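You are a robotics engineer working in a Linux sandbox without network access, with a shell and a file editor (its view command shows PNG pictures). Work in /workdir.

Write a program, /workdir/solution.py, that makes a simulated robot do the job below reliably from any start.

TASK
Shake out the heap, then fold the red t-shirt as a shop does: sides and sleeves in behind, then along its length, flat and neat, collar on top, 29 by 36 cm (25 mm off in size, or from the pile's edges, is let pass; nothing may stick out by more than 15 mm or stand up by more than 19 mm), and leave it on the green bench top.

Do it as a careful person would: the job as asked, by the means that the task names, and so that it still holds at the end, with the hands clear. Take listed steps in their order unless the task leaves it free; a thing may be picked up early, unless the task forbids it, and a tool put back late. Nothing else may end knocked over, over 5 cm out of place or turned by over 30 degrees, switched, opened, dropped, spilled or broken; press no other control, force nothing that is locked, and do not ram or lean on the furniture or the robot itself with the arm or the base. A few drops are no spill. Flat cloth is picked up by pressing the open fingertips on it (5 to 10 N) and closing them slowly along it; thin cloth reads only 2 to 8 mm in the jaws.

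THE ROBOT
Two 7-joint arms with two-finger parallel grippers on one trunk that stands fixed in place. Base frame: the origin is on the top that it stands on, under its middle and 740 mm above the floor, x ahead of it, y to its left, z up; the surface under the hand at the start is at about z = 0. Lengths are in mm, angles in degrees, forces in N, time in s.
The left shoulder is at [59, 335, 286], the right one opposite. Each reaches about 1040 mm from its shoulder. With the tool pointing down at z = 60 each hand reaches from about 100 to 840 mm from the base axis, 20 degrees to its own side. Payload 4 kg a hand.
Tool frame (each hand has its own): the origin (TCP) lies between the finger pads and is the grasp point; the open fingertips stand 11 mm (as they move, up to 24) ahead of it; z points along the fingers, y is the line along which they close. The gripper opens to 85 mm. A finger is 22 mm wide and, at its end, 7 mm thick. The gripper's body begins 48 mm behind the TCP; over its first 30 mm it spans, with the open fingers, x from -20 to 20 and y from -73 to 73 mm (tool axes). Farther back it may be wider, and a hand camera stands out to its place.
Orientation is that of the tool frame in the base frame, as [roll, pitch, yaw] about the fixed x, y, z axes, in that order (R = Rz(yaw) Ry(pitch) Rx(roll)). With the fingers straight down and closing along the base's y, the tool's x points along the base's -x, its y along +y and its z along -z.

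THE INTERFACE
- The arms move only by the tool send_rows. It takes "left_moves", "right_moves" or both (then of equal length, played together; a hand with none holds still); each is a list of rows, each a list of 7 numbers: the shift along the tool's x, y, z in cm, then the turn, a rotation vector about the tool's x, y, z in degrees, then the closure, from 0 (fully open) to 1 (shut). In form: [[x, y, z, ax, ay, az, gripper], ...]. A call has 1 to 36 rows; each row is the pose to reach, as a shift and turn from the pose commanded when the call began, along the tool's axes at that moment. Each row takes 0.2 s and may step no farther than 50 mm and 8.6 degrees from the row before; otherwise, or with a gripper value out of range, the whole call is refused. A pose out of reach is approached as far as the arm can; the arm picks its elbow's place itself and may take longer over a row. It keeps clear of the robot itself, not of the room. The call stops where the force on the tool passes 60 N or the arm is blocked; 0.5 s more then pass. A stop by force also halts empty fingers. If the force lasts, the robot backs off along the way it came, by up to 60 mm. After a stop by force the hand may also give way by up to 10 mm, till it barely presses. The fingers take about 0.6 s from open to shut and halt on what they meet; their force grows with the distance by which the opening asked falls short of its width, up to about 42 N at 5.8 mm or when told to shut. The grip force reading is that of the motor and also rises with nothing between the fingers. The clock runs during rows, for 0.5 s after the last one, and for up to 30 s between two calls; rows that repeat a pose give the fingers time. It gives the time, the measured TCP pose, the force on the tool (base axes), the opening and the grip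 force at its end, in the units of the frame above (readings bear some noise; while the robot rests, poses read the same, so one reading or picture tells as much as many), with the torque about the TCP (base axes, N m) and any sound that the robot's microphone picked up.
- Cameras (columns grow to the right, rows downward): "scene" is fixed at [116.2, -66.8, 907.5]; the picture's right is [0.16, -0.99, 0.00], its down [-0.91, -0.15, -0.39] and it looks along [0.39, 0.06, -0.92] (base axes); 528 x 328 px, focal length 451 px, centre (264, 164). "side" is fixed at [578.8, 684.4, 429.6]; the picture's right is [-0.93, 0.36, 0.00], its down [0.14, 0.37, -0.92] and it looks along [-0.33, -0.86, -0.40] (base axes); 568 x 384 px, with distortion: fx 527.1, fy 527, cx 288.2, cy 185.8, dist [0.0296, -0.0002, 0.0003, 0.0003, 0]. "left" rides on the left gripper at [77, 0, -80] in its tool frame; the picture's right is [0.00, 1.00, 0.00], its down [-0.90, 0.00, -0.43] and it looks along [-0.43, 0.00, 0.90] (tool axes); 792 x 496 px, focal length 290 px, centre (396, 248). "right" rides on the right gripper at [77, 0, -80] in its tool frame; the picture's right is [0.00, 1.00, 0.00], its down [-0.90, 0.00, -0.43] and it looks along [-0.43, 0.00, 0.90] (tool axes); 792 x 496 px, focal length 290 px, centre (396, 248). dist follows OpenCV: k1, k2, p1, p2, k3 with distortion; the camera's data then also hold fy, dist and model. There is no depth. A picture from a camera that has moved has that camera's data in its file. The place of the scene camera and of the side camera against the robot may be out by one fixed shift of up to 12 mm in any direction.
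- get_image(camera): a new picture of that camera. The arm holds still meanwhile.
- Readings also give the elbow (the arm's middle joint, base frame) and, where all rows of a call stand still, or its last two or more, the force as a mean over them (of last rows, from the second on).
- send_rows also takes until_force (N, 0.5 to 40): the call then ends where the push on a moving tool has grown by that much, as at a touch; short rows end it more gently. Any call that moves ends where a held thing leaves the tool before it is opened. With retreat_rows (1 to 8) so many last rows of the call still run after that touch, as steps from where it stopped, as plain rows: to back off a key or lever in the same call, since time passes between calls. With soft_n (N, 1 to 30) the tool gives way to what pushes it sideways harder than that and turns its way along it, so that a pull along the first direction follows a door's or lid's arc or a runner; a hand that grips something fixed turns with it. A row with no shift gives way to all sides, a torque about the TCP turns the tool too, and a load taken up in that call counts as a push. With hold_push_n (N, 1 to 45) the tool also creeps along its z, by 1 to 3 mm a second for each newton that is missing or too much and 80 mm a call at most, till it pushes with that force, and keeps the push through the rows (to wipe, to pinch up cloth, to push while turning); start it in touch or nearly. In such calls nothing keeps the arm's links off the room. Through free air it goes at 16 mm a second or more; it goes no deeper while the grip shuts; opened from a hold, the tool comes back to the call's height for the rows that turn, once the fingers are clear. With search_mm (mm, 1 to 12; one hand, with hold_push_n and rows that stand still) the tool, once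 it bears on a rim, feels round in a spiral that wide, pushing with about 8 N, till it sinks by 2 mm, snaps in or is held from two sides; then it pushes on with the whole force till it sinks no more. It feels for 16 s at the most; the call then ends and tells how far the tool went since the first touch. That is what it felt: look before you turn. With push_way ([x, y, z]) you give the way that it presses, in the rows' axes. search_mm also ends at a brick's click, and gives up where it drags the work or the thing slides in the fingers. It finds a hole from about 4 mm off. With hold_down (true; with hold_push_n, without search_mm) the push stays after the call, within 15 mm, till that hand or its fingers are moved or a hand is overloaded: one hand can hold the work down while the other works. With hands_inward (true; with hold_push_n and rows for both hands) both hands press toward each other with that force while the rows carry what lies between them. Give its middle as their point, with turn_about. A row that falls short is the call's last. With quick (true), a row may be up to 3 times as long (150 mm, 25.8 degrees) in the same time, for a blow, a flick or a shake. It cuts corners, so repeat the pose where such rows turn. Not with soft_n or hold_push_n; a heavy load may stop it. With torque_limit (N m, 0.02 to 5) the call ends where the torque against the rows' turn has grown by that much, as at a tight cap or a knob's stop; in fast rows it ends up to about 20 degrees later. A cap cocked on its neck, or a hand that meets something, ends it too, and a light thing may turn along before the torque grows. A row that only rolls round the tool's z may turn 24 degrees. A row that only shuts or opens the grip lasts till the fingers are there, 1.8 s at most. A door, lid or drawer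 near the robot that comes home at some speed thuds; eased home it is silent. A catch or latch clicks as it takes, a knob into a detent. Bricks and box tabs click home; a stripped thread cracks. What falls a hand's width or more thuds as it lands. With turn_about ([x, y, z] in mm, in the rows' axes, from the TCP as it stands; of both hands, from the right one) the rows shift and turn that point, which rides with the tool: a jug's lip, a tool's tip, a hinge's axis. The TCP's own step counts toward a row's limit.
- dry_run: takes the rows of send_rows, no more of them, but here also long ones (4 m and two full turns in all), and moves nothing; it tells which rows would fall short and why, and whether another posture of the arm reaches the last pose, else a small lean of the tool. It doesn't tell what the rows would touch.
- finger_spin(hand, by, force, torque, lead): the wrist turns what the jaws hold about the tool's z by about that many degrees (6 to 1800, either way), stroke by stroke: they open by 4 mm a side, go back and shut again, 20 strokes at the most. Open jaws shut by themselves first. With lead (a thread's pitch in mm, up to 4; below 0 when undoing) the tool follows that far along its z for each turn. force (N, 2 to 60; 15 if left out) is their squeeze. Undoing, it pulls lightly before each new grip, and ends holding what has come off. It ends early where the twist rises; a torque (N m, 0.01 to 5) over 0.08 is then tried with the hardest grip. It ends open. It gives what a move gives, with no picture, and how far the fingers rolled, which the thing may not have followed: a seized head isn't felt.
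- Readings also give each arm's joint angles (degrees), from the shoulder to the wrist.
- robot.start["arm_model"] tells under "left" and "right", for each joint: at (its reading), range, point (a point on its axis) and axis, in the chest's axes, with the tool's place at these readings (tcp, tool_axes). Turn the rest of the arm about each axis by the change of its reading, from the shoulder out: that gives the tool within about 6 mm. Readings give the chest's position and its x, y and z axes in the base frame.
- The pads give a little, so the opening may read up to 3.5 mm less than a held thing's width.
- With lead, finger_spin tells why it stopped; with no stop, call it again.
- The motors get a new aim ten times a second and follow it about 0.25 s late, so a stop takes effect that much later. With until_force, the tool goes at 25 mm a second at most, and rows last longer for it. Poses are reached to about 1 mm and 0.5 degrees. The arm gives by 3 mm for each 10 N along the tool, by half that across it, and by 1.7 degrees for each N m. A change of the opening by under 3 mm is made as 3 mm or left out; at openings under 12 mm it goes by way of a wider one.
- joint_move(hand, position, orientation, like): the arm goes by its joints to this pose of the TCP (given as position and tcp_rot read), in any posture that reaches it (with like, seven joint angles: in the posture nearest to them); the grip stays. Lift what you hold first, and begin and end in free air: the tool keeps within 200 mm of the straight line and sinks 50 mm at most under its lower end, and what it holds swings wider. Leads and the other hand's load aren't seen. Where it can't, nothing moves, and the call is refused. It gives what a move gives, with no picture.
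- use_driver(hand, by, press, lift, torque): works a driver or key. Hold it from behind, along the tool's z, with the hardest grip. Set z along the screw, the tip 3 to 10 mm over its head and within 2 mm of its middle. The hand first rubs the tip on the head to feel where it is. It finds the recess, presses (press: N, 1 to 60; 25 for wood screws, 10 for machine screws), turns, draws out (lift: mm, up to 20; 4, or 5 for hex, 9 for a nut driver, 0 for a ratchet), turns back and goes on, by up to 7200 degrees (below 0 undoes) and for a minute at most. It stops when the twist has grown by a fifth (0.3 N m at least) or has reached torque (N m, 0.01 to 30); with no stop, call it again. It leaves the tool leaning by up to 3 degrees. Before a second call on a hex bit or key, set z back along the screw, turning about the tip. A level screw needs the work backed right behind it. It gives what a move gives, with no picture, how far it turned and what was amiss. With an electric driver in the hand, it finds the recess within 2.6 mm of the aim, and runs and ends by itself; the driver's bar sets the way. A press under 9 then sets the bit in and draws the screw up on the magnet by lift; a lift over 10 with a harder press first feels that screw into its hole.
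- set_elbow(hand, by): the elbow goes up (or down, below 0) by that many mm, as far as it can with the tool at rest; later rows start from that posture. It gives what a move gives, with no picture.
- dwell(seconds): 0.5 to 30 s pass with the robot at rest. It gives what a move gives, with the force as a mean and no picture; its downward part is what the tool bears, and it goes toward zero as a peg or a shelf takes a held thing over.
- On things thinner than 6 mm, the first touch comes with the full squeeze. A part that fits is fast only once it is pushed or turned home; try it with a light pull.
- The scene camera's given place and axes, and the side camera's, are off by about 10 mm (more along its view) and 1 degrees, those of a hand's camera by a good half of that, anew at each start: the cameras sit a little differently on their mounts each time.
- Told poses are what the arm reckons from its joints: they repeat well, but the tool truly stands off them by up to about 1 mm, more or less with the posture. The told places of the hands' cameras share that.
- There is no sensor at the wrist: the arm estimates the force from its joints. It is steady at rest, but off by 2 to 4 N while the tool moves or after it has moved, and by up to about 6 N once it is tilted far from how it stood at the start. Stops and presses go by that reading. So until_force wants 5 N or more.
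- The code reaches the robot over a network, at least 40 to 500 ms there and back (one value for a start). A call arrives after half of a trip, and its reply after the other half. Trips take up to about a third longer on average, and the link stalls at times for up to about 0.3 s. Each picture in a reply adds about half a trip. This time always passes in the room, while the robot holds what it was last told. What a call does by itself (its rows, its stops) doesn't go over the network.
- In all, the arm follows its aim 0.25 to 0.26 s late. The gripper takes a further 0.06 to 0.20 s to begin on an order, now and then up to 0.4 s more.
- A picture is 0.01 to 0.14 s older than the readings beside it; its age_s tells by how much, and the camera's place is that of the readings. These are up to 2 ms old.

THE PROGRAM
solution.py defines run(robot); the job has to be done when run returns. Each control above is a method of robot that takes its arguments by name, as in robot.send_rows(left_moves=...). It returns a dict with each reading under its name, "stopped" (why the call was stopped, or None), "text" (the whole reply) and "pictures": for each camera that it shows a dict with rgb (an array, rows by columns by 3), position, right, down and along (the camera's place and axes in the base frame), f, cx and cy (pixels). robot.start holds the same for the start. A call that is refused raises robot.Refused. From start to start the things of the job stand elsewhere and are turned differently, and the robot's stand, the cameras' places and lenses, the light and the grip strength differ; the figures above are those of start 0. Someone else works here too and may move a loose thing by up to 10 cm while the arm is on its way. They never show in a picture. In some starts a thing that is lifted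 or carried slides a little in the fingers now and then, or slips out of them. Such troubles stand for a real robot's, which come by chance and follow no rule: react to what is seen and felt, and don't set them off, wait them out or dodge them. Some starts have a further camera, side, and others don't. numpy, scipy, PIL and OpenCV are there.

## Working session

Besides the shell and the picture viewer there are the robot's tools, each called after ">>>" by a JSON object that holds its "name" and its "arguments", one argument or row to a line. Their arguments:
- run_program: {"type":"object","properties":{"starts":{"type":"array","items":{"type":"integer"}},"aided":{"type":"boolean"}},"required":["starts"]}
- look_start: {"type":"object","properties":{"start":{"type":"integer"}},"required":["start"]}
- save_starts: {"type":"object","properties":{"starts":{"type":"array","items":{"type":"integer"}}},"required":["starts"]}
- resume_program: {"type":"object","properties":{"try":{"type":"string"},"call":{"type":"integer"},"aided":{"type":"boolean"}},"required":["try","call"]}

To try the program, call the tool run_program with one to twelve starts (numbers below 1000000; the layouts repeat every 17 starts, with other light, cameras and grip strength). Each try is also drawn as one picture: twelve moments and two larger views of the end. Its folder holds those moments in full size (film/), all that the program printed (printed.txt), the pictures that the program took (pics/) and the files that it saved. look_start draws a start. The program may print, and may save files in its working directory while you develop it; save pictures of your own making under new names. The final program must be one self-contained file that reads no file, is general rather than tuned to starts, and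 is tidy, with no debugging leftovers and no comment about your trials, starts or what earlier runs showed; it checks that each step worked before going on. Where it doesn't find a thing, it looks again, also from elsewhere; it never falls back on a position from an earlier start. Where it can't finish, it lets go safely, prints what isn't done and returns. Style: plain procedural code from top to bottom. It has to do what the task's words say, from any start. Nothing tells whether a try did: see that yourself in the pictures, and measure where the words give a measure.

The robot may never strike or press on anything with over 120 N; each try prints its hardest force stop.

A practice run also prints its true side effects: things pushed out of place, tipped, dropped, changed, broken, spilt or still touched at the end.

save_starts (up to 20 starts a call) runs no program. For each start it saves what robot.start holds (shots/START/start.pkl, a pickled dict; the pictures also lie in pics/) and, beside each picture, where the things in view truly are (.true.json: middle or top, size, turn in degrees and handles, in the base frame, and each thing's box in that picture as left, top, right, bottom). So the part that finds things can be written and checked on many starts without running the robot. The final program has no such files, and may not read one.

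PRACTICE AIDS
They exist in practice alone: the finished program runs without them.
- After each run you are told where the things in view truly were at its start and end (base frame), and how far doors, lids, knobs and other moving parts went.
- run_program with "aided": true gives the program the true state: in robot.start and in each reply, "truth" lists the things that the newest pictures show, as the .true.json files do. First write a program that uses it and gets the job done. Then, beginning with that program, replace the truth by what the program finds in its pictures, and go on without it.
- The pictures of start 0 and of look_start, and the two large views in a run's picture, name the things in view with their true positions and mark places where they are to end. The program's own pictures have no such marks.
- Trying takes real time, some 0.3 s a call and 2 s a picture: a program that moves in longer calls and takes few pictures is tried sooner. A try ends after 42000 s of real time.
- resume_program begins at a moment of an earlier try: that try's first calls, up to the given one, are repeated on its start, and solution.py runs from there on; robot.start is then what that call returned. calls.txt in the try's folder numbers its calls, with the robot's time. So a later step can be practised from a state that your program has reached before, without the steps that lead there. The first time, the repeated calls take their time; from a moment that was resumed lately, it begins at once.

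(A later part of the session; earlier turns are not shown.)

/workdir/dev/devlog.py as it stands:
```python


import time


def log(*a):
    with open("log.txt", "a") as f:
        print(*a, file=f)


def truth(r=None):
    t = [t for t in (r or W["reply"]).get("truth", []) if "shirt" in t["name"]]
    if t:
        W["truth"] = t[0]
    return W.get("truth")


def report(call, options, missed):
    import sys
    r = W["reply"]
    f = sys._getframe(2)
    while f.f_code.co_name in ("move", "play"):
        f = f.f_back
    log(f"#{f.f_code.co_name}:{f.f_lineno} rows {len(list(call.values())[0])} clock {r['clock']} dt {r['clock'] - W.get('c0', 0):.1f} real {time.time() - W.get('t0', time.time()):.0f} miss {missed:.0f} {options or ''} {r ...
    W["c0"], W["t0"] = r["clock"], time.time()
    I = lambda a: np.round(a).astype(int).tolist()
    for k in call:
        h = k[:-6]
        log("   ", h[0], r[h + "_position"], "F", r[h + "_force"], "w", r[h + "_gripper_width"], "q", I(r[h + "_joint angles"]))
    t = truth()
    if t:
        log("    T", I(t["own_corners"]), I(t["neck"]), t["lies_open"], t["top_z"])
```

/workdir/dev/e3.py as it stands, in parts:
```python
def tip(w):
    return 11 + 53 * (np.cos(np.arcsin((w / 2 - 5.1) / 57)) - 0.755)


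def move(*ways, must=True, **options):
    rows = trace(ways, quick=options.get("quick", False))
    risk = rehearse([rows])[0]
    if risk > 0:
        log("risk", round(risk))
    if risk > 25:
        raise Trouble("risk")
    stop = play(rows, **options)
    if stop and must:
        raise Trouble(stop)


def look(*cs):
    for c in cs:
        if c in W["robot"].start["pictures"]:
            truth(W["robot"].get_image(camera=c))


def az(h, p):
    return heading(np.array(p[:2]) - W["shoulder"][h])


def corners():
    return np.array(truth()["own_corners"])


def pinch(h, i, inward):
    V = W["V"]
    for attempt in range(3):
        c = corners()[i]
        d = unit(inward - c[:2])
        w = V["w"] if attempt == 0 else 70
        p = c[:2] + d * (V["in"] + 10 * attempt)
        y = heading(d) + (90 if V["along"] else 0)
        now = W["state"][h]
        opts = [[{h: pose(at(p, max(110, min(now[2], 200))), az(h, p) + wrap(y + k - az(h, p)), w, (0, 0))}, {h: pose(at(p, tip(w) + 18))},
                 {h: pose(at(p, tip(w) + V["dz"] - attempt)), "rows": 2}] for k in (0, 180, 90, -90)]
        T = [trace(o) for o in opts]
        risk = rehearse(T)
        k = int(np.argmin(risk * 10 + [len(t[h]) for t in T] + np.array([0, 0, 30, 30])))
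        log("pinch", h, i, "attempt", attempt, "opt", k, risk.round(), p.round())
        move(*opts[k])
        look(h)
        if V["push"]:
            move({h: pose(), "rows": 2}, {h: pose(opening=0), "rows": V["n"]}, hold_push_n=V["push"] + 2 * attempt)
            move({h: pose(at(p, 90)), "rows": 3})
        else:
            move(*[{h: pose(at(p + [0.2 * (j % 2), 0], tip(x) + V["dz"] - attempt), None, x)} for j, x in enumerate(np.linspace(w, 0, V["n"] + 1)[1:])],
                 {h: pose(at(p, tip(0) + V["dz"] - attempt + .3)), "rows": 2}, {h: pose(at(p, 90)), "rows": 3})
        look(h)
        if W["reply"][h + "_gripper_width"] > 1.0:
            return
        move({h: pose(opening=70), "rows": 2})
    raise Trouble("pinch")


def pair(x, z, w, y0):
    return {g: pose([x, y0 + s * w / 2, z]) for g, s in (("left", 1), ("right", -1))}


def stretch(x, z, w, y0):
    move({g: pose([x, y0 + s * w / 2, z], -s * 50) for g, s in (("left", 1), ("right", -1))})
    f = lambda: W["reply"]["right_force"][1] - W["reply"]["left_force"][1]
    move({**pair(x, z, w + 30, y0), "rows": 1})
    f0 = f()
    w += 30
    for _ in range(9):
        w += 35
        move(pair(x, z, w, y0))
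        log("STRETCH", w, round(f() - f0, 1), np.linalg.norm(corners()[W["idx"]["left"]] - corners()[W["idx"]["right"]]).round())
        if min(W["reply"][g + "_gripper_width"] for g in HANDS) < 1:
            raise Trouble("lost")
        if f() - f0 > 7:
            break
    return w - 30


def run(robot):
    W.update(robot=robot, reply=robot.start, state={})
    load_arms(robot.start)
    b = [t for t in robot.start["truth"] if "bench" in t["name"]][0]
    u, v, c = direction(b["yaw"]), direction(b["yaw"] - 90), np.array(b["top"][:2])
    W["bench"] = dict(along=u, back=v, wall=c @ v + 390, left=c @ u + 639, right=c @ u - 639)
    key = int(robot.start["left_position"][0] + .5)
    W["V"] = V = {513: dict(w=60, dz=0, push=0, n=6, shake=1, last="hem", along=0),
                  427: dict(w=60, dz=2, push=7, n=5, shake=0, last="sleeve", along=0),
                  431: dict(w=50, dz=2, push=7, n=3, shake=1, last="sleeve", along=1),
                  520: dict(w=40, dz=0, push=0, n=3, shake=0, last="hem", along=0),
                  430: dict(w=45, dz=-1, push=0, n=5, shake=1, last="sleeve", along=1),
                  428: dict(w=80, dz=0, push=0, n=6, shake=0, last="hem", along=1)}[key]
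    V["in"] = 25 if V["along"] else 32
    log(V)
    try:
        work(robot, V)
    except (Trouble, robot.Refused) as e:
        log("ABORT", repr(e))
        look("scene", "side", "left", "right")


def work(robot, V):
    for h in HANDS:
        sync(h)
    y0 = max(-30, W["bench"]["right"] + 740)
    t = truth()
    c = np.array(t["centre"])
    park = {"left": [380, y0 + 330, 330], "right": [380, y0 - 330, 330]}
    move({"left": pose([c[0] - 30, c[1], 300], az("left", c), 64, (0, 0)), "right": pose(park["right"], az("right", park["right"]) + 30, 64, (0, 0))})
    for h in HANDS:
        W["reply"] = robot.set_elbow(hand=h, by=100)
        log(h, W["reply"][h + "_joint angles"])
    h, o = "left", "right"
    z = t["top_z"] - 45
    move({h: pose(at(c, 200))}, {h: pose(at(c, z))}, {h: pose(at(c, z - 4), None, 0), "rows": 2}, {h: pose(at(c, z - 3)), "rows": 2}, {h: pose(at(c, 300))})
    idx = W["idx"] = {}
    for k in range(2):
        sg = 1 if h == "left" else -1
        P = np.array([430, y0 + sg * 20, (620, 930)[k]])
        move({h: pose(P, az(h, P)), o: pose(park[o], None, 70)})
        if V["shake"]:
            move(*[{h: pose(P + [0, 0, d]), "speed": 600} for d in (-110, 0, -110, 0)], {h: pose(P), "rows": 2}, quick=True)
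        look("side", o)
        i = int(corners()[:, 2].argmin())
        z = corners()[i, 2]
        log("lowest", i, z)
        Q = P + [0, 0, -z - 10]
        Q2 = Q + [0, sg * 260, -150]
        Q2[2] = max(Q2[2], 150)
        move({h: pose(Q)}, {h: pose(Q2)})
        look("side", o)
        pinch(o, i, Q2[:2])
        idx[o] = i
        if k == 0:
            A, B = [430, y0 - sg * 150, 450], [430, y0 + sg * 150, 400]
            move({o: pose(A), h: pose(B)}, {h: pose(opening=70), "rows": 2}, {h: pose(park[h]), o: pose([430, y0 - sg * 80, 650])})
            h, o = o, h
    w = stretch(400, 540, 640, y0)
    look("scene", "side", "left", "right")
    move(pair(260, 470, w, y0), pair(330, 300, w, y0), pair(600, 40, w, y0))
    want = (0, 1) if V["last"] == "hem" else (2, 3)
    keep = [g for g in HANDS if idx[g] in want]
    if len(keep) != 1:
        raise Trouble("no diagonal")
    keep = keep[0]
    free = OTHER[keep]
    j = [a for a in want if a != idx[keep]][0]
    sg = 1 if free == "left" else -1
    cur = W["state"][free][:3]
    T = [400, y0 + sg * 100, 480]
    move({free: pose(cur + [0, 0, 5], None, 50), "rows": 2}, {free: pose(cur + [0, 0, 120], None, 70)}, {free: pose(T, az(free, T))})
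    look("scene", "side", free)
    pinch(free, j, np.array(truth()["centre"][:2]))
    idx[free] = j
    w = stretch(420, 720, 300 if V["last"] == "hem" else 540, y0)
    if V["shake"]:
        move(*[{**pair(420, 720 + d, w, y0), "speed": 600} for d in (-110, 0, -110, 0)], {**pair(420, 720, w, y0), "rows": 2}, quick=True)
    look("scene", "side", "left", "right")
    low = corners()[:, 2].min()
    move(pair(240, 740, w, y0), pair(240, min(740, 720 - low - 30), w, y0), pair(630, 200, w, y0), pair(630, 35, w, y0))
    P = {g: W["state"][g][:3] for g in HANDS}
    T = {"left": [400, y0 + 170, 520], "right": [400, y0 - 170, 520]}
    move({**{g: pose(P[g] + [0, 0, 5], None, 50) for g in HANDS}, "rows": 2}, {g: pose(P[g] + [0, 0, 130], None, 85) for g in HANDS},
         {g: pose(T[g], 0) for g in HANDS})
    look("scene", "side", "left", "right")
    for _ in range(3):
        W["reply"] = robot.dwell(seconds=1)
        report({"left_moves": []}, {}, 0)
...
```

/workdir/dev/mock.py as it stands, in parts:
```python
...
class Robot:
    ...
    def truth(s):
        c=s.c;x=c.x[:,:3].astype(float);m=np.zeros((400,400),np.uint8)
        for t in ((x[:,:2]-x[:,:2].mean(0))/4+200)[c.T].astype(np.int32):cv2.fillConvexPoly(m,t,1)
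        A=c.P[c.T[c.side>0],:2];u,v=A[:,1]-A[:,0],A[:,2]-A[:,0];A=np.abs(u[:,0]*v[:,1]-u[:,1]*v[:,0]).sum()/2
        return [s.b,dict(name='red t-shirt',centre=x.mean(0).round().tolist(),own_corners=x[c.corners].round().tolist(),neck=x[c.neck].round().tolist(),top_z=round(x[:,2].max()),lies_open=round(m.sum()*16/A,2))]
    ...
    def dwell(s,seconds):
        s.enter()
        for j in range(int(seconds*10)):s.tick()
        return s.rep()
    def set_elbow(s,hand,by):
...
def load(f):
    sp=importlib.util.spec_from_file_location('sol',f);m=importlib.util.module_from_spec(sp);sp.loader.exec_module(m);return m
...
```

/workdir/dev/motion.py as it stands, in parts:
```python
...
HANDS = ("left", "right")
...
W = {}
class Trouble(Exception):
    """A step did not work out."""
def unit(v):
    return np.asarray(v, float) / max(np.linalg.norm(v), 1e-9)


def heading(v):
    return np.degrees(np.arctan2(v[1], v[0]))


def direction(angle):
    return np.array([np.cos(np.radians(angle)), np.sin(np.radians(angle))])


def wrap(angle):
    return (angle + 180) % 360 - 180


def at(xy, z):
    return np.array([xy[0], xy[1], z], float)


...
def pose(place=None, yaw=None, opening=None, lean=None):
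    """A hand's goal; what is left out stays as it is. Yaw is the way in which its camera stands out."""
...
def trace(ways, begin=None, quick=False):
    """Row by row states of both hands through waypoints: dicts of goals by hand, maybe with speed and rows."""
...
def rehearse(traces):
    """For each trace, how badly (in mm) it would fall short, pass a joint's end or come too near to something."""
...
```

View /workdir/loc/0_0/film.png

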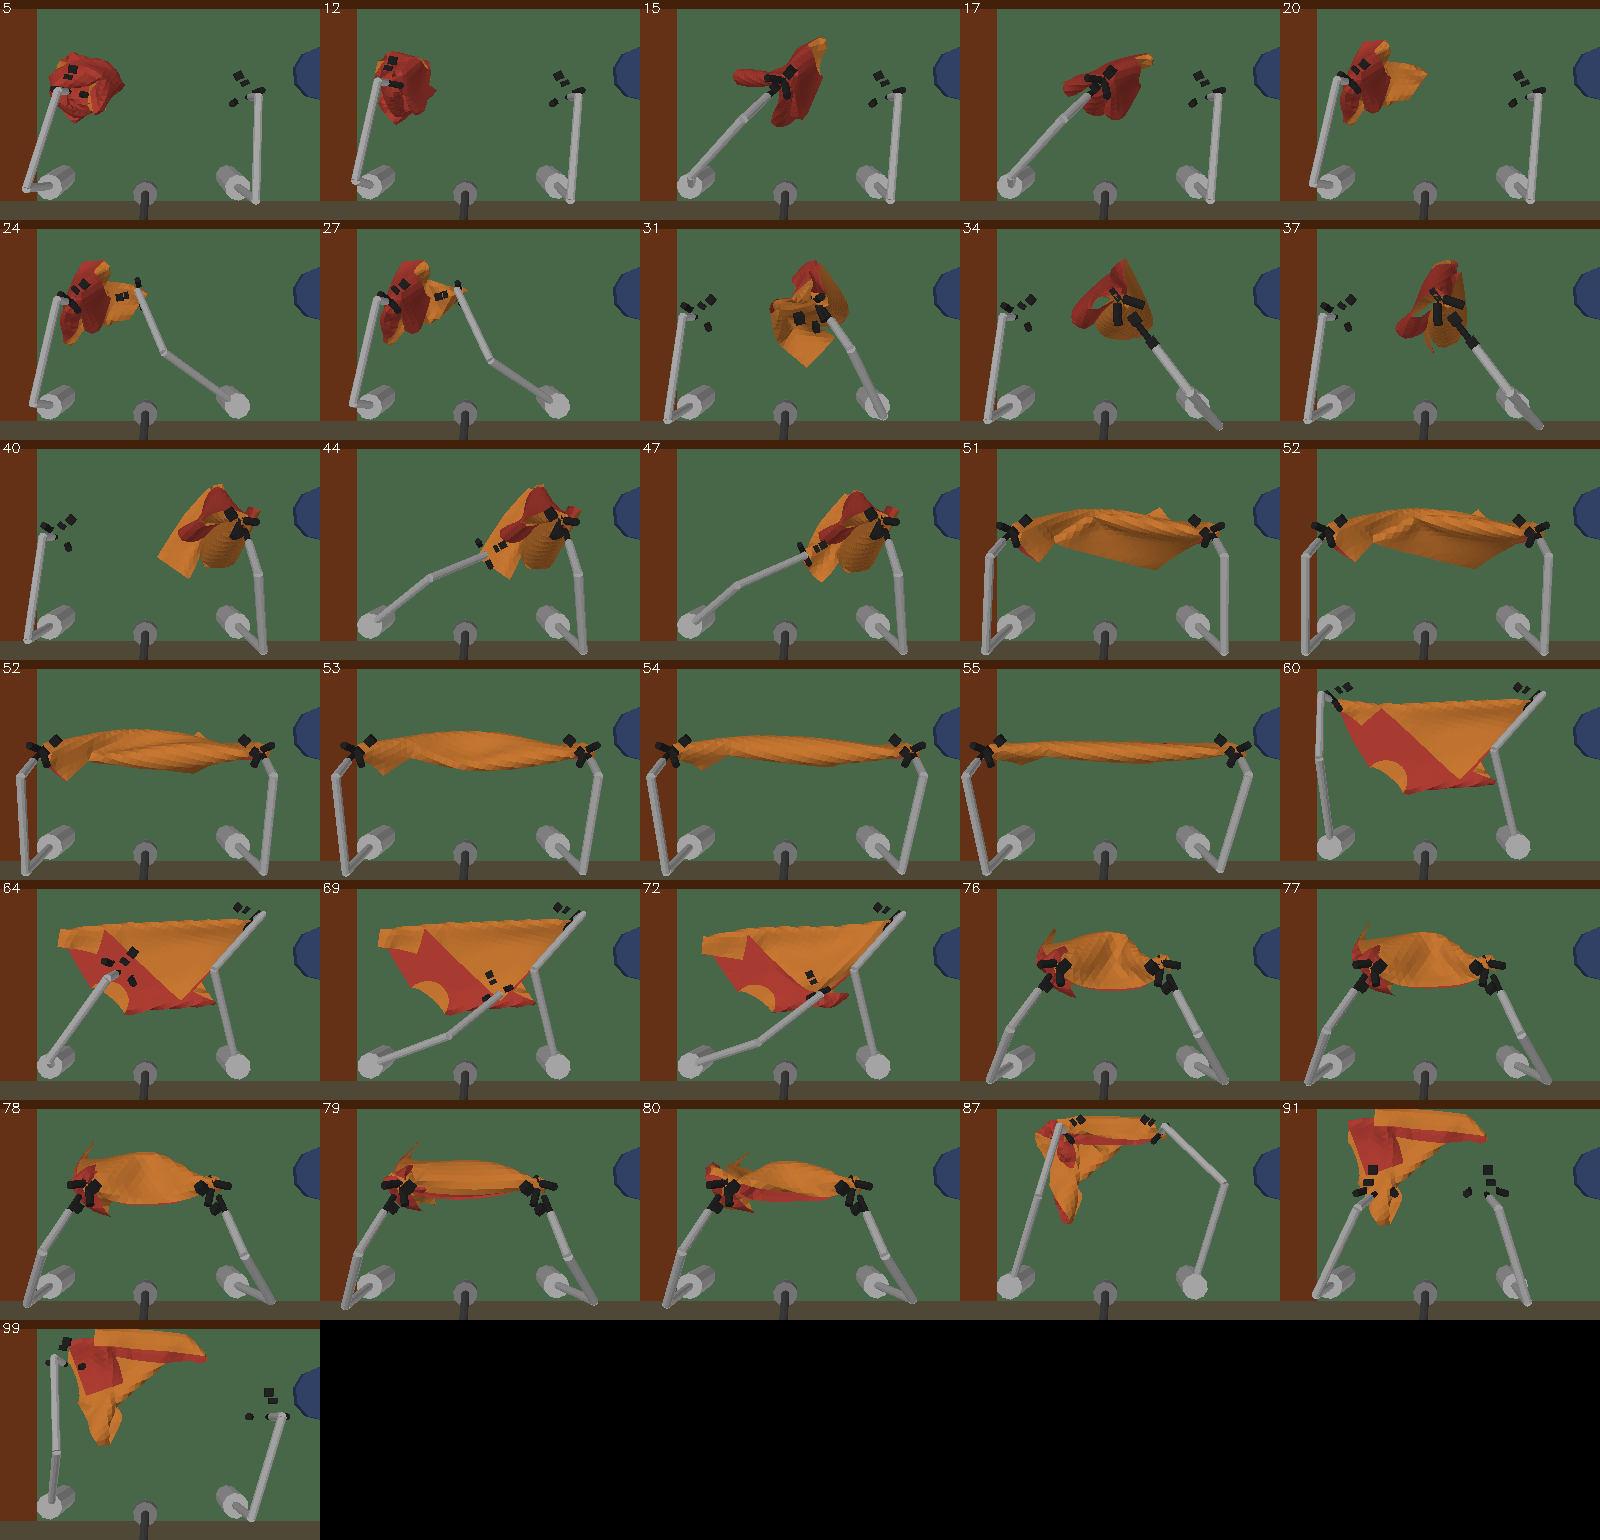

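```bash
cd /workdir; tail -12 loc/11_0/log.txt | cut -c1-170; echo; grep -B6 -A3 "^risk" loc/11_0/log.txt | cut -c1-170| head -40; echo; tail -12 loc/9_1/log.txt | cut -c1-170; echo;  tail -12 loc/12_1/log.txt | cut -c1-170
```

```text
STRETCH 745 4.8 745.0
#stretch:330 rows 1 clock 78.3 dt 0.9 real 0 miss 0  
    l [420.3, 360.0, 720.0] F [1.3, -10.7, 0.6] w 4.3 q [17, -6, 16, 44, 5, 100, 52]
    r [420.0, -420.1, 720.0] F [0.2, 7.6, 0.6] w 4.3 q [105, 8, 145, 43, -21, 103, 76]
    T [[449, -271, 155], [450, 208, 156], [436, 366, 706], [414, -431, 705]] [425, -53, 569] 0.11 729
STRETCH 780 20.3 797.0
#work:416 rows 6 clock 80.2 dt 1.9 real 1 miss 0 {'quick': True} 
    l [420.3, 345.0, 719.8] F [-1.1, -0.8, 0.1] w 4.3 q [18, -6, 15, 44, 5, 100, 50]
    r [420.3, -405.1, 720.0] F [0.2, 1.7, 1.2] w 4.3 q [100, 9, 143, 44, -26, 104, 77]
    T [[297, -246, 177], [297, 186, 175], [436, 351, 706], [414, -418, 701]] [361, -52, 561] 0.25 729
risk 153
ABORT Trouble('risk')

    T [[345, 143, 190], [408, 306, 533], [342, 363, 310], [382, -373, 527]] [366, -32, 336] 0.22 578
#stretch:330 rows 1 clock 51.4 dt 0.9 real 0 miss 0  
    l [400.2, 322.5, 540.0] F [-0.3, -27.9, -1.3] w 4.3 q [2, -3, 1, 68, 0, 101, 49]
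    r [400.2, -382.6, 540.0] F [-1.0, 25.9, 0.5] w 4.3 q [71, -11, 62, 69, 14, 102, 46]
    T [[342, 133, 205], [408, 324, 533], [347, 371, 316], [388, -392, 524]] [371, -34, 352] 0.22 578
STRETCH 705 34.6 716.0
risk 1
#work:399 rows 18 clock 56.9 dt 5.5 real 3 miss 0  
    l [599.9, 307.5, 39.9] F [0.6, -10.8, 0.8] w 4.3 q [2, 48, 0, 86, 0, 46, 48]
    r [599.8, -367.5, 39.9] F [-0.3, 9.0, 0.8] w 4.3 q [150, -56, 136, 87, 44, 56, 23]
--
    T [[449, -271, 155], [450, 208, 156], [436, 366, 706], [414, -431, 705]] [425, -53, 569] 0.11 729
STRETCH 780 20.3 797.0
#work:416 rows 6 clock 80.2 dt 1.9 real 1 miss 0 {'quick': True} 
    l [420.3, 345.0, 719.8] F [-1.1, -0.8, 0.1] w 4.3 q [18, -6, 15, 44, 5, 100, 50]
    r [420.3, -405.1, 720.0] F [0.2, 1.7, 1.2] w 4.3 q [100, 9, 143, 44, -26, 104, 77]
    T [[297, -246, 177], [297, 186, 175], [436, 351, 706], [414, -418, 701]] [361, -52, 561] 0.25 729
risk 153
ABORT Trouble('risk')

    r [380.0, -359.9, 330.1] F [-1.2, -0.2, 0.4] w 70.0 q [45, 1, 52, 102, -1, 78, 32]
    T [[474, 232, 1], [405, -82, 1], [352, -128, 302], [275, -108, 140]] [394, -62, 516] 0.17 608
#work:381 rows 6 clock 16.4 dt 1.9 real 1 miss 0 {'quick': True} 
    l [430.0, -9.7, 619.8] F [2.0, 0.5, -3.2] w 4.3 q [42, 15, 0, 37, 0, 100, 0]
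    T [[490, 201, 1], [450, -108, 1], [278, -32, 317], [265, 36, 138]] [375, -28, 523] 0.17 608
lowest 0 1.0
#work:389 rows 8 clock 19.1 dt 2.7 real 1 miss 0  
    l [430.1, 250.1, 458.9] F [-1.2, 1.5, -1.1] w 4.3 q [20, 8, 10, 69, -2, 101, 32]
    T [[490, 201, 1], [444, -105, 1], [284, 228, 139], [324, 208, 1]] [379, 270, 352] 0.21 438
pinch right 0 attempt 0 opt 1 [59. 50. 50. 54.] [471. 217.]
risk 50
ABORT Trouble('risk')

#pinch:309 rows 11 clock 43.3 dt 3.1 real 2 miss 0  
    l [535.1, 263.0, 90.2] F [1.5, 1.6, 1.5] w 4.3 q [0, 38, -11, 97, 10, 46, 7]
    T [[432, 20, 559], [409, -140, 256], [540, 264, 77], [326, -20, 1]] [327, 144, 1] 0.23 587
#stretch:323 rows 13 clock 46.8 dt 3.5 real 2 miss 0  
    l [400.0, 622.2, 540.0] F [0.4, -46.9, -1.8] w 4.3 q [-49, 12, -12, 52, 3, 100, 89]
    r [399.8, -18.0, 540.0] F [-3.4, 46.4, -1.2] w 4.3 q [50, 13, 12, 51, -4, 100, 10]
    T [[402, -20, 537], [487, 201, 288], [408, 623, 528], [414, 231, 68]] [346, 557, 290] 0.22 591
#stretch:325 rows 1 clock 47.7 dt 0.9 real 1 miss 0  force
    l [399.8, 637.2, 539.9] F [-0.6, -65.2, 1.6] w 4.3 q [-50, 13, -11, 51, 3, 100, 90]
    r [399.6, -33.0, 539.9] F [-0.2, 63.2, 0.3] w 4.3 q [49, 11, 12, 53, -3, 100, 11]
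    T [[401, -35, 537], [476, 199, 303], [408, 638, 528], [419, 230, 80]] [353, 564, 291] 0.22 589
ABORT Trouble('force')
```

```bash
cd /workdir; python3 - <<'E'
s=open('dev/e3.py').read()
s=s.replace('''    key = int(robot.start["left_position"][0] + .5)
''','''    key = min([512.6, 427.3, 431, 520.5, 430, 428], key=lambda k: abs(k - robot.start["left_position"][0]))
    key = {512.6: 513, 427.3: 427, 520.5: 520}.get(key, key)
''')
s=s.replace('''    move({"left": pose([c[0] - 30, c[1], 300], az("left", c), 64, (0, 0)), "right": pose(park["right"], az("right", park["right"]) + 30, 64, (0, 0))})
    for h in HANDS:
        W["reply"] = robot.set_elbow(hand=h, by=100)
        log(h, W["reply"][h + "_joint angles"])
''','''    move({"left": pose([max(c[0], 480), c[1], 250], az("left", c), 64, (0, 0)), "right": pose([520, -300, 230], 30, 64, (0, 0))})
    for h in HANDS:
        W["reply"] = robot.set_elbow(hand=h, by=100)
        log(h, W["reply"][h + "_joint angles"])
''')
s=s.replace('park = {"left": [380, y0 + 330, 330], "right": [380, y0 - 330, 330]}','park = {"left": [490, y0 + 350, 330], "right": [490, y0 - 350, 330]}')
s=s.replace("P = np.array([430, y0 + sg * 20, (620, 930)[k]])","P = np.array([480, y0 + sg * 20, (700, 930)[k]])")
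s=s.replace("A, B = [430, y0 - sg * 150, 450], [430, y0 + sg * 150, 400]","A, B = [480, y0 - sg * 110, 450], [480, y0 + sg * 170, 400]").replace("o: pose([430, y0 - sg * 80, 650])","o: pose([480, y0 - sg * 80, 650])")
s=s.replace("Q2 = Q + [0, sg * 260, -150]","Q2 = Q + [0, sg * 300, -150]")
s=s.replace("w = stretch(400, 540, 640, y0)","w = stretch(480, 540, 580, y0)")
s=s.replace("move(pair(260, 470, w, y0), pair(330, 300, w, y0), pair(600, 40, w, y0))","move(pair(300, 470, w, y0), pair(350, 300, w, y0), pair(620, 40, w, y0))")
s=s.replace("w = stretch(420, 720, 300 if","w = stretch(490, 720, 300 if").replace("pair(420, 720","pair(490, 720")
s=s.replace('''move(pair(240, 740, w, y0), pair(240, min(740, 720 - low - 30), w, y0), pair(630, 200, w, y0), pair(630, 35, w, y0))''','''move(pair(270, min(720, 720 - low + 10), w, y0), pair(270, min(720, 720 - low - 60), w, y0), pair(630, 200, w, y0), pair(630, 35, w, y0))''')
s=s.replace("for _ in range(9):\n        w += 35","for _ in range(12):\n        w += 35")
s=s.replace('''    return w - 30
''','''    return w - 35
''')
s=s.replace('''T = [400, y0 + sg * 100, 480]''','''T = [450, y0 + sg * 100, 480]''')
s=s.replace('''last="hem", along=1''','''last="sleeve", along=1''')
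s=s.replace('''    if len(keep) != 1:
        raise Trouble("no diagonal")
''','''    if len(keep) != 1:
        keep = ["left"]
        want = (0, 1) if idx["left"] < 2 else (2, 3)
''')
s=s.replace("if risk > 25:","if risk > 60:")
open('dev/e3.py','w').write(s)
E
python3 - <<'E'
import pickle
for n in (0,2,11,5,9,12): print(n,pickle.load(open(f'/workdir/shots/{n}/start.pkl','rb'))['left_position'])
E
cat dev/motion.py dev/devlog.py dev/e3.py > solution.py; rm -rf loc/*; (for n in 2 11 5; do python3 dev/mock.py solution.py $n 0 > loc/o$n.txt 2>&1; done) & (for n in 0 9 12; do python3 dev/mock.py solution.py $n 1 > loc/o$n.txt 2>&1; done); wait; for n in 0 2 11 5 9 12; do echo == $n; cat loc/o$n.txt; grep -h -E "ABORT|risk" loc/${n}_*/log.txt; done
```

```text
0 [512.6, 177.2, 243.2]
2 [426.7, 170.7, 306.5]
11 [430.9, 160.8, 261.6]
5 [520.1, 350.4, 244.4]
9 [429.6, 162.3, 303.0]
12 [427.6, 582.0, 258.4]
== 0
9.8 left holds 7 at [75.0, 579.0, -0.0] spread [143.0, 68.0]
24.9 right holds 9 at [-150.0, 21.0, -0.0] spread [320.0, 51.0]
43.6 left holds 2 at [143.0, 349.0, -1.0] spread [13.0, 23.0]
clock 46 awake 37 compute 0.1 real 20
ABORT Trouble('force')
== 2
9.6 left holds 8 at [136.0, 411.0, 0.0] spread [52.0, 45.0]
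23.4 right holds 5 at [-217.0, 28.0, -0.0] spread [52.0, 28.0]
41.6 left holds 4 at [376.0, 558.0, 0.0] spread [23.0, 41.0]
67.9 right holds 13 at [-76.0, 256.0, -0.0] spread [484.0, 514.0]
clock 95 awake 77 compute 0.2 real 52
== 11
9.6 left holds 9 at [135.0, 420.0, 0.0] spread [65.0, 45.0]
24.9 right holds 3 at [-388.0, 547.0, 0.0] spread [40.0, 20.0]
44.3 left holds 11 at [338.0, 389.0, 0.0] spread [199.0, 540.0]
68.5 left holds 4 at [257.0, 174.0, 0.0] spread [227.0, 571.0]
clock 102 awake 82 compute 0.3 real 66
== 5
10.0 left holds 9 at [132.0, 415.0, 0.0] spread [65.0, 68.0]
23.8 right holds 4 at [-217.0, 17.0, 0.0] spread [38.0, 25.0]
41.1 left holds 3 at [380.0, 550.0, 0.0] spread [16.0, 31.0]
67.1 left holds 16 at [-133.0, 385.0, 0.0] spread [546.0, 563.0]
clock 94 awake 78 compute 0.3 real 65
== 9
9.4 left holds 1 at [84.0, 630.0, -1.0] spread [0.0, 0.0]
22.4 right holds 2 at [208.0, 326.0, 1.0] spread [13.0, 23.0]
clock 25 awake 16 compute 0.1 real 11
ABORT Trouble('force')
== 12
9.2 left holds 7 at [46.0, 498.0, -0.0] spread [117.0, 293.0]
23.4 right holds 10 at [-166.0, 36.0, 0.0] spread [130.0, 90.0]
41.3 left holds 8 at [357.0, 488.0, 0.0] spread [92.0, 110.0]
63.6 right holds 13 at [-53.0, 263.0, -0.0] spread [598.0, 560.0]
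clock 72 awake 64 compute 0.2 real 48
ABORT Trouble('force')
```

```bash
cd /workdir; python3 - <<'E'
s=open('dev/e3.py').read()
a=s.index("def pinch(");b=s.index("def pair(")
s=s[:a]+'''def pinch(spots, must=True):
    """spots: list of functions giving (place, way along which the jaws may close); returns hand per spot."""
    V = W["V"]
    for attempt in range(3):
        w = V["w"] if attempt == 0 else 70
        opts = []
        S = {h: f(attempt) for h, f in spots.items()}
        for ks in itertools.product((0, 180, 90, -90), repeat=len(S)):
            ways = [{}, {}, {"rows": 2}]
            for (h, (p, y)), k in zip(S.items(), ks):
                ways[0][h] = pose(at(p, max(110, min(W["state"][h][2], 200))), az(h, p) + wrap(y + k - az(h, p)), w, (0, 0))
                ways[1][h] = pose(at(p, tip(w) + 18))
                ways[2][h] = pose(at(p, tip(w) + V["dz"] - attempt))
            opts.append((ways, sum(30 * (k % 180 != 0) for k in ks)))
        T = [trace(o[0]) for o in opts]
        risk = rehearse(T)
        k = int(np.argmin(risk * 10 + [len(t["left"]) + o[1] for t, o in zip(T, opts)]))
        log("pinch", {h: S[h][0].round().tolist() for h in S}, "attempt", attempt, "opt", k, risk[k].round())
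        move(*opts[k][0])
        look(*S)
        up = {**{h: pose(at(S[h][0], 80)) for h in S}, "rows": 3}
        if V["push"]:
            move({**{h: pose(opening=w - .1) for h in S}, "rows": 2}, {**{h: pose(opening=0) for h in S}, "rows": V["n"]}, hold_push_n=V["push"] + 2 * attempt, must=False)
            move(up)
        else:
            move(*[{h: pose(at(S[h][0] + [0.2 * (j % 2), 0], tip(x) + V["dz"] - attempt), None, x) for h in S} for j, x in enumerate(np.linspace(w, 0, V["n"] + 1)[1:])],
                 {**{h: pose(at(S[h][0], tip(0) + V["dz"] - attempt + .3)) for h in S}, "rows": 2}, up)
        look(*S)
        spots = {h: f for h, f in spots.items() if W["reply"][h + "_gripper_width"] < 1.0}
        if not spots:
            return
        move({**{h: pose(W["state"][h][:3] + [0, 0, 5], opening=70) for h in spots}, "rows": 2})
    raise Trouble("pinch")


def corner_spot(i, inward):
    def f(attempt):
        c = corners()[i]
        d = unit(inward - c[:2])
        return c[:2] + d * (W["V"]["in"] + 10 * attempt), heading(d) + (90 if W["V"]["along"] else 0)
    return f


def shoulder_spot(i):
    def f(attempt):
        C, n = corners()[:, :2], np.array(truth()["neck"][:2])
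        d = unit(C[i] - n)
        inward = np.array([-d[1], d[0]])
        if inward @ ((C[2] + C[3]) / 2 - n) < 0:
            inward = -inward
        return n + d * 190 + inward * (10 + 10 * attempt), heading(d) + (0 if W["V"]["along"] else 90)
    return f


'''+s[b:]
s="\nimport itertools\n"+s
s=s.replace("pinch(o, i, Q2[:2])","pinch({o: corner_spot(i, Q2[:2])})")
a=s.index("    move(pair(300, 470, w, y0)")
s=s[:a]+'''    move(pair(290, 470, w, y0), pair(340, 330, w, y0), pair(650, 40, w, y0))
    let_go(y0)
    C, n = corners()[:, :2], np.array(truth()["neck"][:2])
    ends = [shoulder_spot(i) for i in (2, 3)]
    if idx["left"] > 1 and idx["right"] > 1:
        ends = [corner_spot(i, np.array(truth()["centre"][:2])) for i in (0, 1)]
    ends.sort(key=lambda f: -f(0)[0][1])
    w = np.linalg.norm(ends[0](0)[0] - ends[1](0)[0])
    pinch(dict(zip(HANDS, ends)))
    w = min(w, 470)
    m = (W["state"]["left"][:3] + W["state"]["right"][:3]) / 2
    move({g: pose(W["state"][g][:3] + [20, 0, 150]) for g in HANDS}, {g: pose([490, y0 + s * w / 2, 760], -s * 30) for g, s in (("left", 1), ("right", -1))})
    move(*[{**pair(490, 760 + d, w, y0), "speed": 600} for d in (-110, 0, -110, 0)], {**pair(490, 760, w, y0), "rows": 2}, quick=True)
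    look("scene", "side", "left", "right")
    move(pair(290, 700, w, y0), pair(290, 560, w, y0), pair(670, 160, w, y0), pair(670, 40, w, y0))
    let_go(y0)
    for _ in range(2):
        W["reply"] = robot.dwell(seconds=1)
        report({"left_moves": []}, {}, 0)


def let_go(y0):
    P = {g: W["state"][g][:3] for g in HANDS}
    T = {"left": [440, y0 + 160, 480], "right": [440, y0 - 160, 480]}
    move({**{g: pose(P[g] + [0, 0, 5], None, 50) for g in HANDS}, "rows": 2}, {g: pose(P[g] + [0, 0, 130], None, 85) for g in HANDS},
         {g: pose(T[g], 0) for g in HANDS})
    look("scene", "side", "left", "right")
'''
s=s.replace('''        move(pair(x, z, w, y0))
''','''        move(pair(x, z, w, y0), must=False)
''')
s=s.replace("move({g: pose([x, y0 + s * w / 2, z], -s * 50) for g, s in ((\"left\", 1), (\"right\", -1))})","move({g: pose([x, y0 + s * w / 2, z], -s * 50) for g, s in ((\"left\", 1), (\"right\", -1))}, must=False)")
s=s.replace("w = stretch(480, 540, 580, y0)","w = stretch(480, 540, 560, y0)")
s=s.replace("(700, 930)[k]","(780, 950)[k]").replace("Q2 = Q + [0, sg * 300, -150]","Q2 = Q + [0, sg * 320, -170]")
open('dev/e3.py','w').write(s)
E
cat dev/motion.py dev/devlog.py dev/e3.py > solution.py; rm -rf loc/*; (for n in 2 11 5; do python3 dev/mock.py solution.py $n 0 > loc/o$n.txt 2>&1; done) & (for n in 0 9 12; do python3 dev/mock.py solution.py $n 2 > loc/o$n.txt 2>&1; done); wait; for n in 0 2 11 5 9 12; do echo == $n; cat loc/o$n.txt; grep -h -E "ABORT|risk" loc/${n}_*/log.txt; done
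```

```text
== 0
9.8 left holds 10 at [-120.0, 304.0, -0.0] spread [351.0, 383.0]
26.3 right holds 3 at [370.0, 547.0, -0.0] spread [26.0, 23.0]
47.1 left holds 5 at [-206.0, 18.0, 0.0] spread [28.0, 45.0]
73.5 left holds 6 at [-104.0, 495.0, 0.0] spread [39.0, 45.0]
73.5 right holds 6 at [167.0, 604.0, 0.0] spread [52.0, 23.0]
clock 85 awake 73 compute 0.3 real 51
risk 7
risk 7
risk 71
ABORT Trouble('risk')
== 2
9.6 left holds 8 at [136.0, 411.0, 0.0] spread [52.0, 45.0]
23.8 right holds 9 at [-345.0, 491.0, 0.0] spread [68.0, 121.0]
42.2 left holds 4 at [214.0, 17.0, 0.0] spread [1.0, 45.0]
67.5 left holds 5 at [90.0, 504.0, -0.0] spread [39.0, 23.0]
67.5 right holds 6 at [-204.0, 600.0, 0.0] spread [52.0, 23.0]
clock 80 awake 66 compute 0.3 real 46
risk 7
risk 7
risk 71
ABORT Trouble('risk')
== 11
9.6 left holds 9 at [135.0, 420.0, 0.0] spread [65.0, 45.0]
25.5 right holds 3 at [-388.0, 547.0, 0.0] spread [40.0, 20.0]
45.1 left holds 3 at [232.0, 16.0, 0.0] spread [26.0, 25.0]
72.6 left holds 5 at [64.0, 490.0, 0.0] spread [39.0, 23.0]
72.6 right holds 5 at [-199.0, 599.0, -0.0] spread [26.0, 23.0]
clock 85 awake 71 compute 0.3 real 56
risk 7
risk 7
risk 71
ABORT Trouble('risk')
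== 5
10.0 left holds 9 at [132.0, 415.0, 0.0] spread [65.0, 68.0]
24.6 right holds 4 at [-211.0, 11.0, 0.0] spread [13.0, 22.0]
42.1 left holds 7 at [374.0, 496.0, -0.0] spread [26.0, 71.0]
67.2 left holds 4 at [166.0, 602.0, 0.0] spread [26.0, 23.0]
67.2 right holds 7 at [-139.0, 530.0, 0.0] spread [164.0, 173.0]
clock 78 awake 65 compute 0.3 real 47
risk 7
risk 7
risk 71
ABORT Trouble('risk')
== 9
9.4 left holds 12 at [-175.0, 414.0, -0.0] spread [299.0, 390.0]
24.0 HIT arms -3
26.1 right holds 2 at [351.0, 506.0, -1.0] spread [13.0, 23.0]
46.1 left holds 5 at [-217.0, 9.0, 0.0] spread [38.0, 22.0]
71.6 left holds 5 at [-108.0, 499.0, 0.0] spread [39.0, 23.0]
71.6 right holds 7 at [162.0, 601.0, -0.0] spread [26.0, 45.0]
clock 84 awake 69 compute 0.3 real 48
risk 20
risk 9
risk 4
risk 7
risk 7
risk 71
ABORT Trouble('risk')
== 12
9.2 left holds 14 at [-156.0, 379.0, 0.0] spread [390.0, 488.0]
24.2 right holds 2 at [405.0, 549.0, -0.0] spread [9.0, 23.0]
42.9 left holds 19 at [-244.0, 209.0, 0.0] spread [195.0, 562.0]
64.9 left HIT room -7
67.2 left holds 22 at [-162.0, 338.0, 0.0] spread [117.0, 473.0]
67.2 right holds 8 at [164.0, 605.0, 0.0] spread [26.0, 45.0]
67.3 left HIT room -7
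clock 90 awake 76 compute 0.3 real 68
risk 7
risk 7
risk 19
risk 19
risk 36
risk 57
risk 57
```

View /workdir/loc/2_0/film.png

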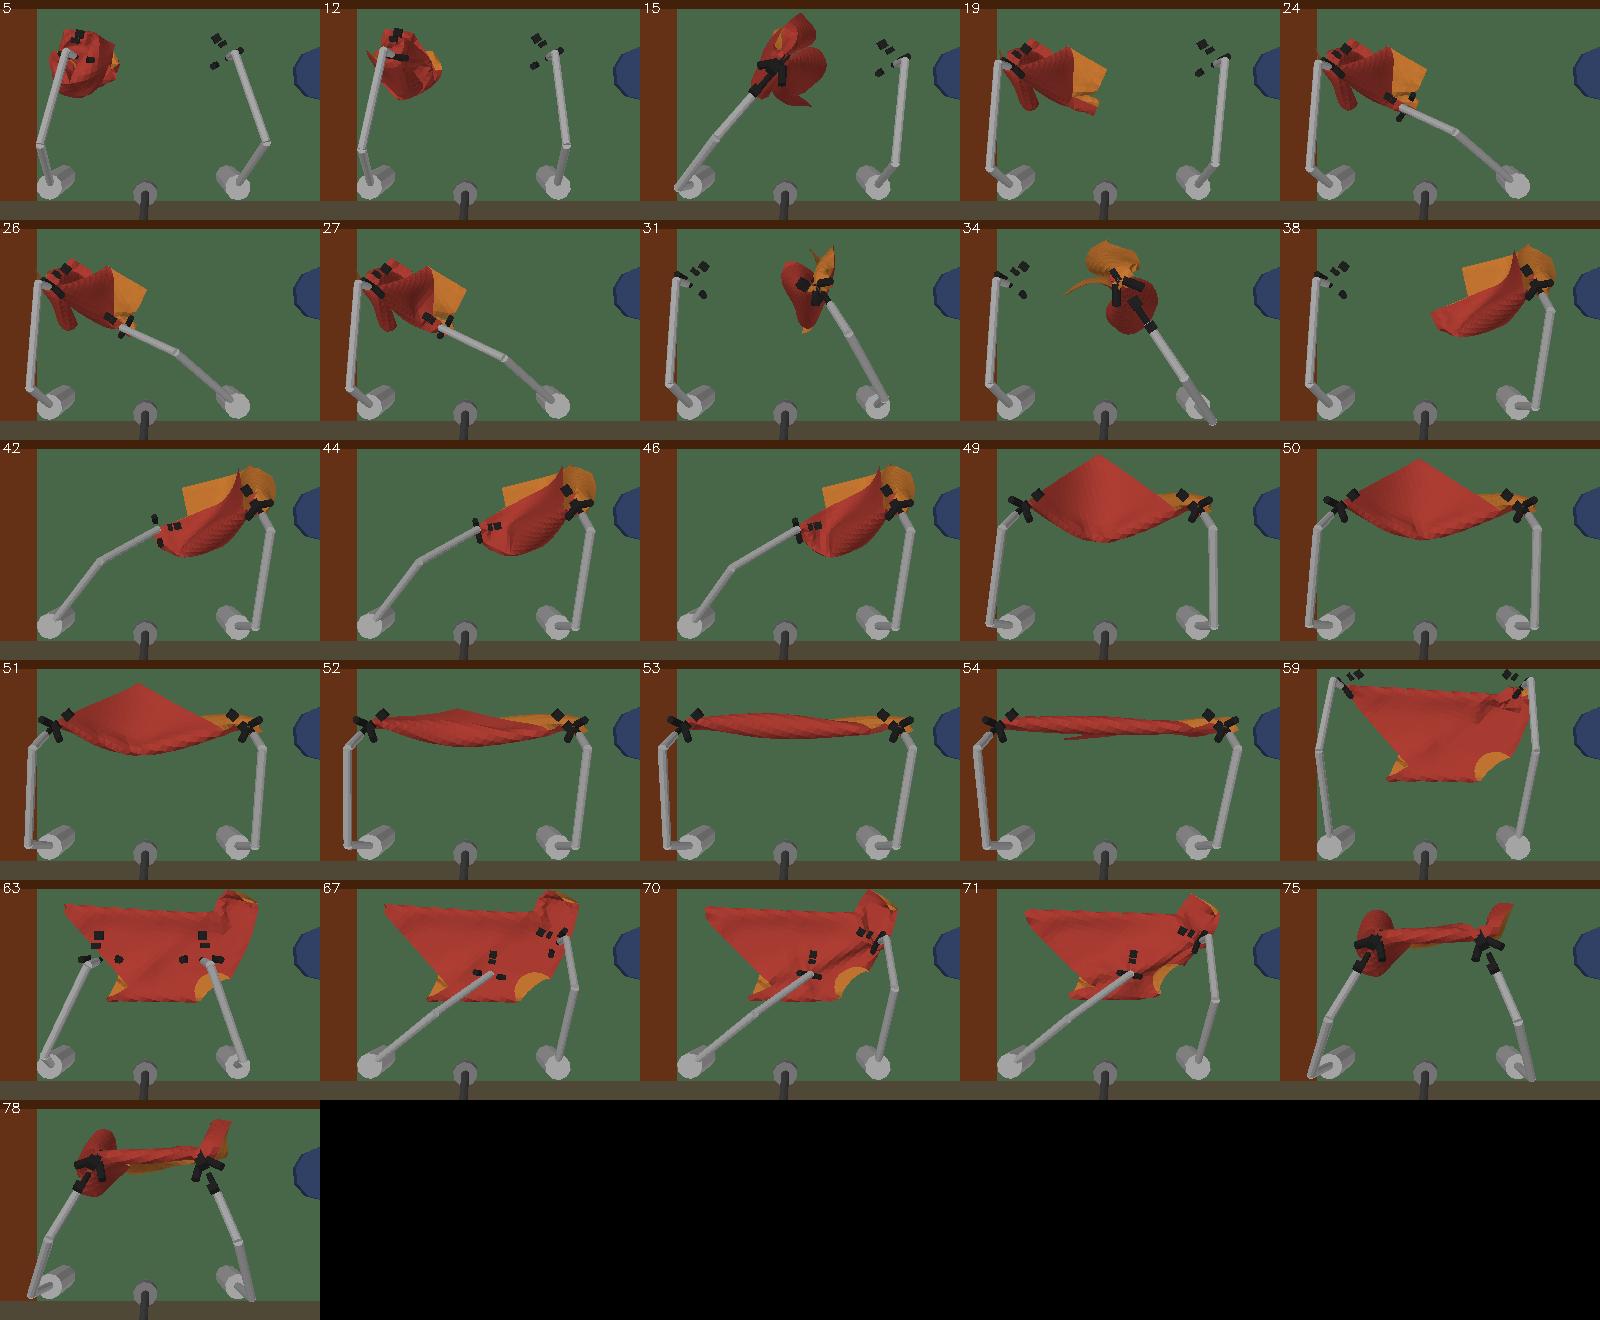

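```bash
cd /workdir; tail -32 loc/2_0/log.txt | cut -c1-150
```

```text
#work:426 rows 19 clock 58.8 dt 5.3 real 4 miss 0  
    l [650.2, 317.3, 39.6] F [2.1, -4.4, 0.1] w 4.3 q [1, 54, -1, 73, 1, 53, 48]
    r [649.9, -377.6, 39.7] F [-0.2, 5.2, -3.1] w 4.3 q [-6, 54, -2, 73, 2, 54, 54]
    T [[432, 29, 1], [641, 335, 19], [415, 98, 1], [624, -394, 47]] [347, -281, 1] 0.59 81
risk 7
#let_go:450 rows 15 clock 62.5 dt 3.7 real 1 miss 1  
    l [440.2, 130.1, 479.7] F [1.0, -3.4, -1.3] w 85.0 q [31, 13, 5, 60, -1, 101, -26]
    r [439.6, -190.3, 479.7] F [0.4, -0.7, 1.3] w 85.0 q [23, 10, 4, 64, -1, 100, -19]
    T [[432, 29, 1], [662, 325, 5], [415, 98, 1], [655, -454, 26]] [346, -280, 1] 0.63 50
pinch {'left': [390.0, -95.0], 'right': [516.0, -365.0]} attempt 0 opt 4 0.0
#pinch:308 rows 15 clock 67.0 dt 4.5 real 1 miss 0  
    l [389.9, -94.9, 20.5] F [-1.3, -0.1, 2.8] w 60.0 q [51, 50, -1, 87, 1, 44, -42]
    r [516.3, -364.6, 20.3] F [2.7, 0.8, 4.3] w 60.0 q [-4, 43, 1, 104, -1, 33, 66]
    T [[432, 29, 1], [661, 325, 5], [415, 98, 1], [657, -457, 23]] [346, -280, 1] 0.63 50
#pinch:312 rows 7 clock 69.5 dt 2.5 real 2 miss 4 {'hold_push_n': 7} 
    l [389.9, -94.9, 25.0] F [6.5, -11.0, 7.0] w 4.3 q [51, 49, -1, 86, 1, 44, -42]
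    r [516.4, -364.6, 25.0] F [-4.1, 11.4, 8.9] w 4.3 q [-4, 42, 1, 104, -1, 34, 66]
    T [[432, 29, 1], [650, 320, 7], [413, 96, 1], [628, -447, 38]] [377, -274, 1] 0.6 48
#pinch:313 rows 3 clock 70.8 dt 1.3 real 1 miss 0  
    l [390.0, -94.9, 79.8] F [4.7, -11.8, -0.9] w 4.3 q [51, 44, -1, 85, 1, 51, -42]
    r [516.4, -364.5, 79.8] F [-4.4, 11.1, -0.8] w 4.3 q [-4, 36, 1, 102, -1, 41, 66]
    T [[432, 30, 1], [639, 317, 9], [412, 95, 2], [619, -460, 38]] [404, -259, 1] 0.56 94
#work:437 rows 17 clock 75.3 dt 4.5 real 3 miss 1  
    l [490.1, 119.3, 759.7] F [-0.1, -8.2, -0.4] w 4.3 q [26, 4, 0, 36, 0, 87, 4]
    r [489.5, -179.3, 759.9] F [-0.2, 8.7, 1.5] w 4.3 q [19, 3, 0, 36, 0, 90, 11]
    T [[552, -31, 210], [488, 251, 267], [431, 171, 447], [602, -286, 642]] [492, -33, 661] 0.15 773
#work:438 rows 10 clock 78.0 dt 2.7 real 1 miss 1 {'quick': True} 
    l [490.1, 119.3, 759.7] F [2.0, -12.1, 1.0] w 4.3 q [26, 4, 0, 36, 0, 87, 4]
    r [489.5, -179.4, 759.9] F [-0.2, 8.3, -0.6] w 4.3 q [19, 3, 0, 36, 0, 90, 11]
    T [[525, -29, 206], [482, 238, 265], [429, 185, 450], [610, -280, 638]] [483, -34, 662] 0.15 773
risk 71
ABORT Trouble('risk')
```

```bash
cd /workdir; python3 - <<'E'
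s=open('dev/e3.py').read()
a=s.index("def shoulder_spot(");b=s.index("def pair(")
s=s[:a]+'''def shoulder_spot(sg):
    C, n = corners()[:, :2], np.array(truth()["neck"][:2])
    a, d = C[min(W["idx"].values())], C[max(W["idx"].values())]
    u, v = n - a, d - a
    side = np.sign(u[0] * v[1] - u[1] * v[0])
    axis = heading(u) - side * np.degrees(np.arcsin(min(240 / np.linalg.norm(u), .6)))
    return lambda attempt: (n + direction(axis + 90) * sg * 170 - direction(axis) * (40 + 15 * attempt), axis + (90 if W["V"]["along"] else 0))


'''+s[b:]
s=s.replace("ends = [shoulder_spot(i) for i in (2, 3)]","ends = [shoulder_spot(i) for i in (1, -1)]")
s=s.replace("w = min(w, 470)","w = min(w, 470) - 25")
s=s.replace("move(pair(290, 700, w, y0), pair(290, 560, w, y0), pair(670, 160, w, y0), pair(670, 40, w, y0))","move(pair(350, 660, w, y0), pair(300, 480, w, y0), pair(660, 120, w, y0), pair(660, 40, w, y0))")
s=s.replace("pair(650, 40, w, y0)","pair(640, 40, w, y0)")
open('dev/e3.py','w').write(s)
E
cat dev/motion.py dev/devlog.py dev/e3.py > solution.py; rm -rf loc/*; (for n in 2 11; do python3 dev/mock.py solution.py $n 0 > loc/o$n.txt 2>&1; done) & (for n in 0 12; do python3 dev/mock.py solution.py $n 2 > loc/o$n.txt 2>&1; done); wait; for n in 0 2 11 12; do echo == $n; cat loc/o$n.txt; grep -h -E "ABORT|risk" loc/${n}_*/log.txt; done
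```

```text
== 0
9.8 left holds 10 at [-120.0, 304.0, -0.0] spread [351.0, 383.0]
26.3 right holds 3 at [370.0, 547.0, -0.0] spread [26.0, 23.0]
47.1 left holds 5 at [-206.0, 18.0, 0.0] spread [28.0, 45.0]
73.7 right holds 5 at [150.0, 630.0, 0.0] spread [52.0, 0.0]
86.1 left holds 1 at [-162.0, 562.0, -1.0] spread [0.0, 0.0]
101.4 left HIT room -13
clock 109 awake 90 compute 0.4 real 65
risk 51
risk 51
== 2
9.6 left holds 8 at [136.0, 411.0, 0.0] spread [52.0, 45.0]
23.8 right holds 9 at [-345.0, 491.0, 0.0] spread [68.0, 121.0]
42.2 left holds 4 at [214.0, 17.0, 0.0] spread [1.0, 45.0]
67.5 left holds 2 at [130.0, 630.0, 0.0] spread [13.0, 0.0]
67.5 right holds 5 at [-188.0, 630.0, 0.0] spread [52.0, 0.0]
83.5 left HIT room -13
clock 91 awake 73 compute 0.3 real 56
risk 50
risk 50
== 11
9.6 left holds 9 at [135.0, 420.0, 0.0] spread [65.0, 45.0]
25.5 right holds 3 at [-388.0, 547.0, 0.0] spread [40.0, 20.0]
45.1 left holds 3 at [232.0, 16.0, 0.0] spread [26.0, 25.0]
72.4 right holds 5 at [-191.0, 621.0, -0.0] spread [26.0, 23.0]
clock 89 awake 75 compute 0.3 real 60
ABORT Trouble('pinch')
== 12
9.2 left holds 14 at [-156.0, 379.0, 0.0] spread [390.0, 488.0]
24.2 right holds 2 at [405.0, 549.0, -0.0] spread [9.0, 23.0]
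42.9 left holds 19 at [-244.0, 209.0, 0.0] spread [195.0, 562.0]
clock 63 awake 52 compute 0.2 real 47
risk 106
ABORT Trouble('risk')
```

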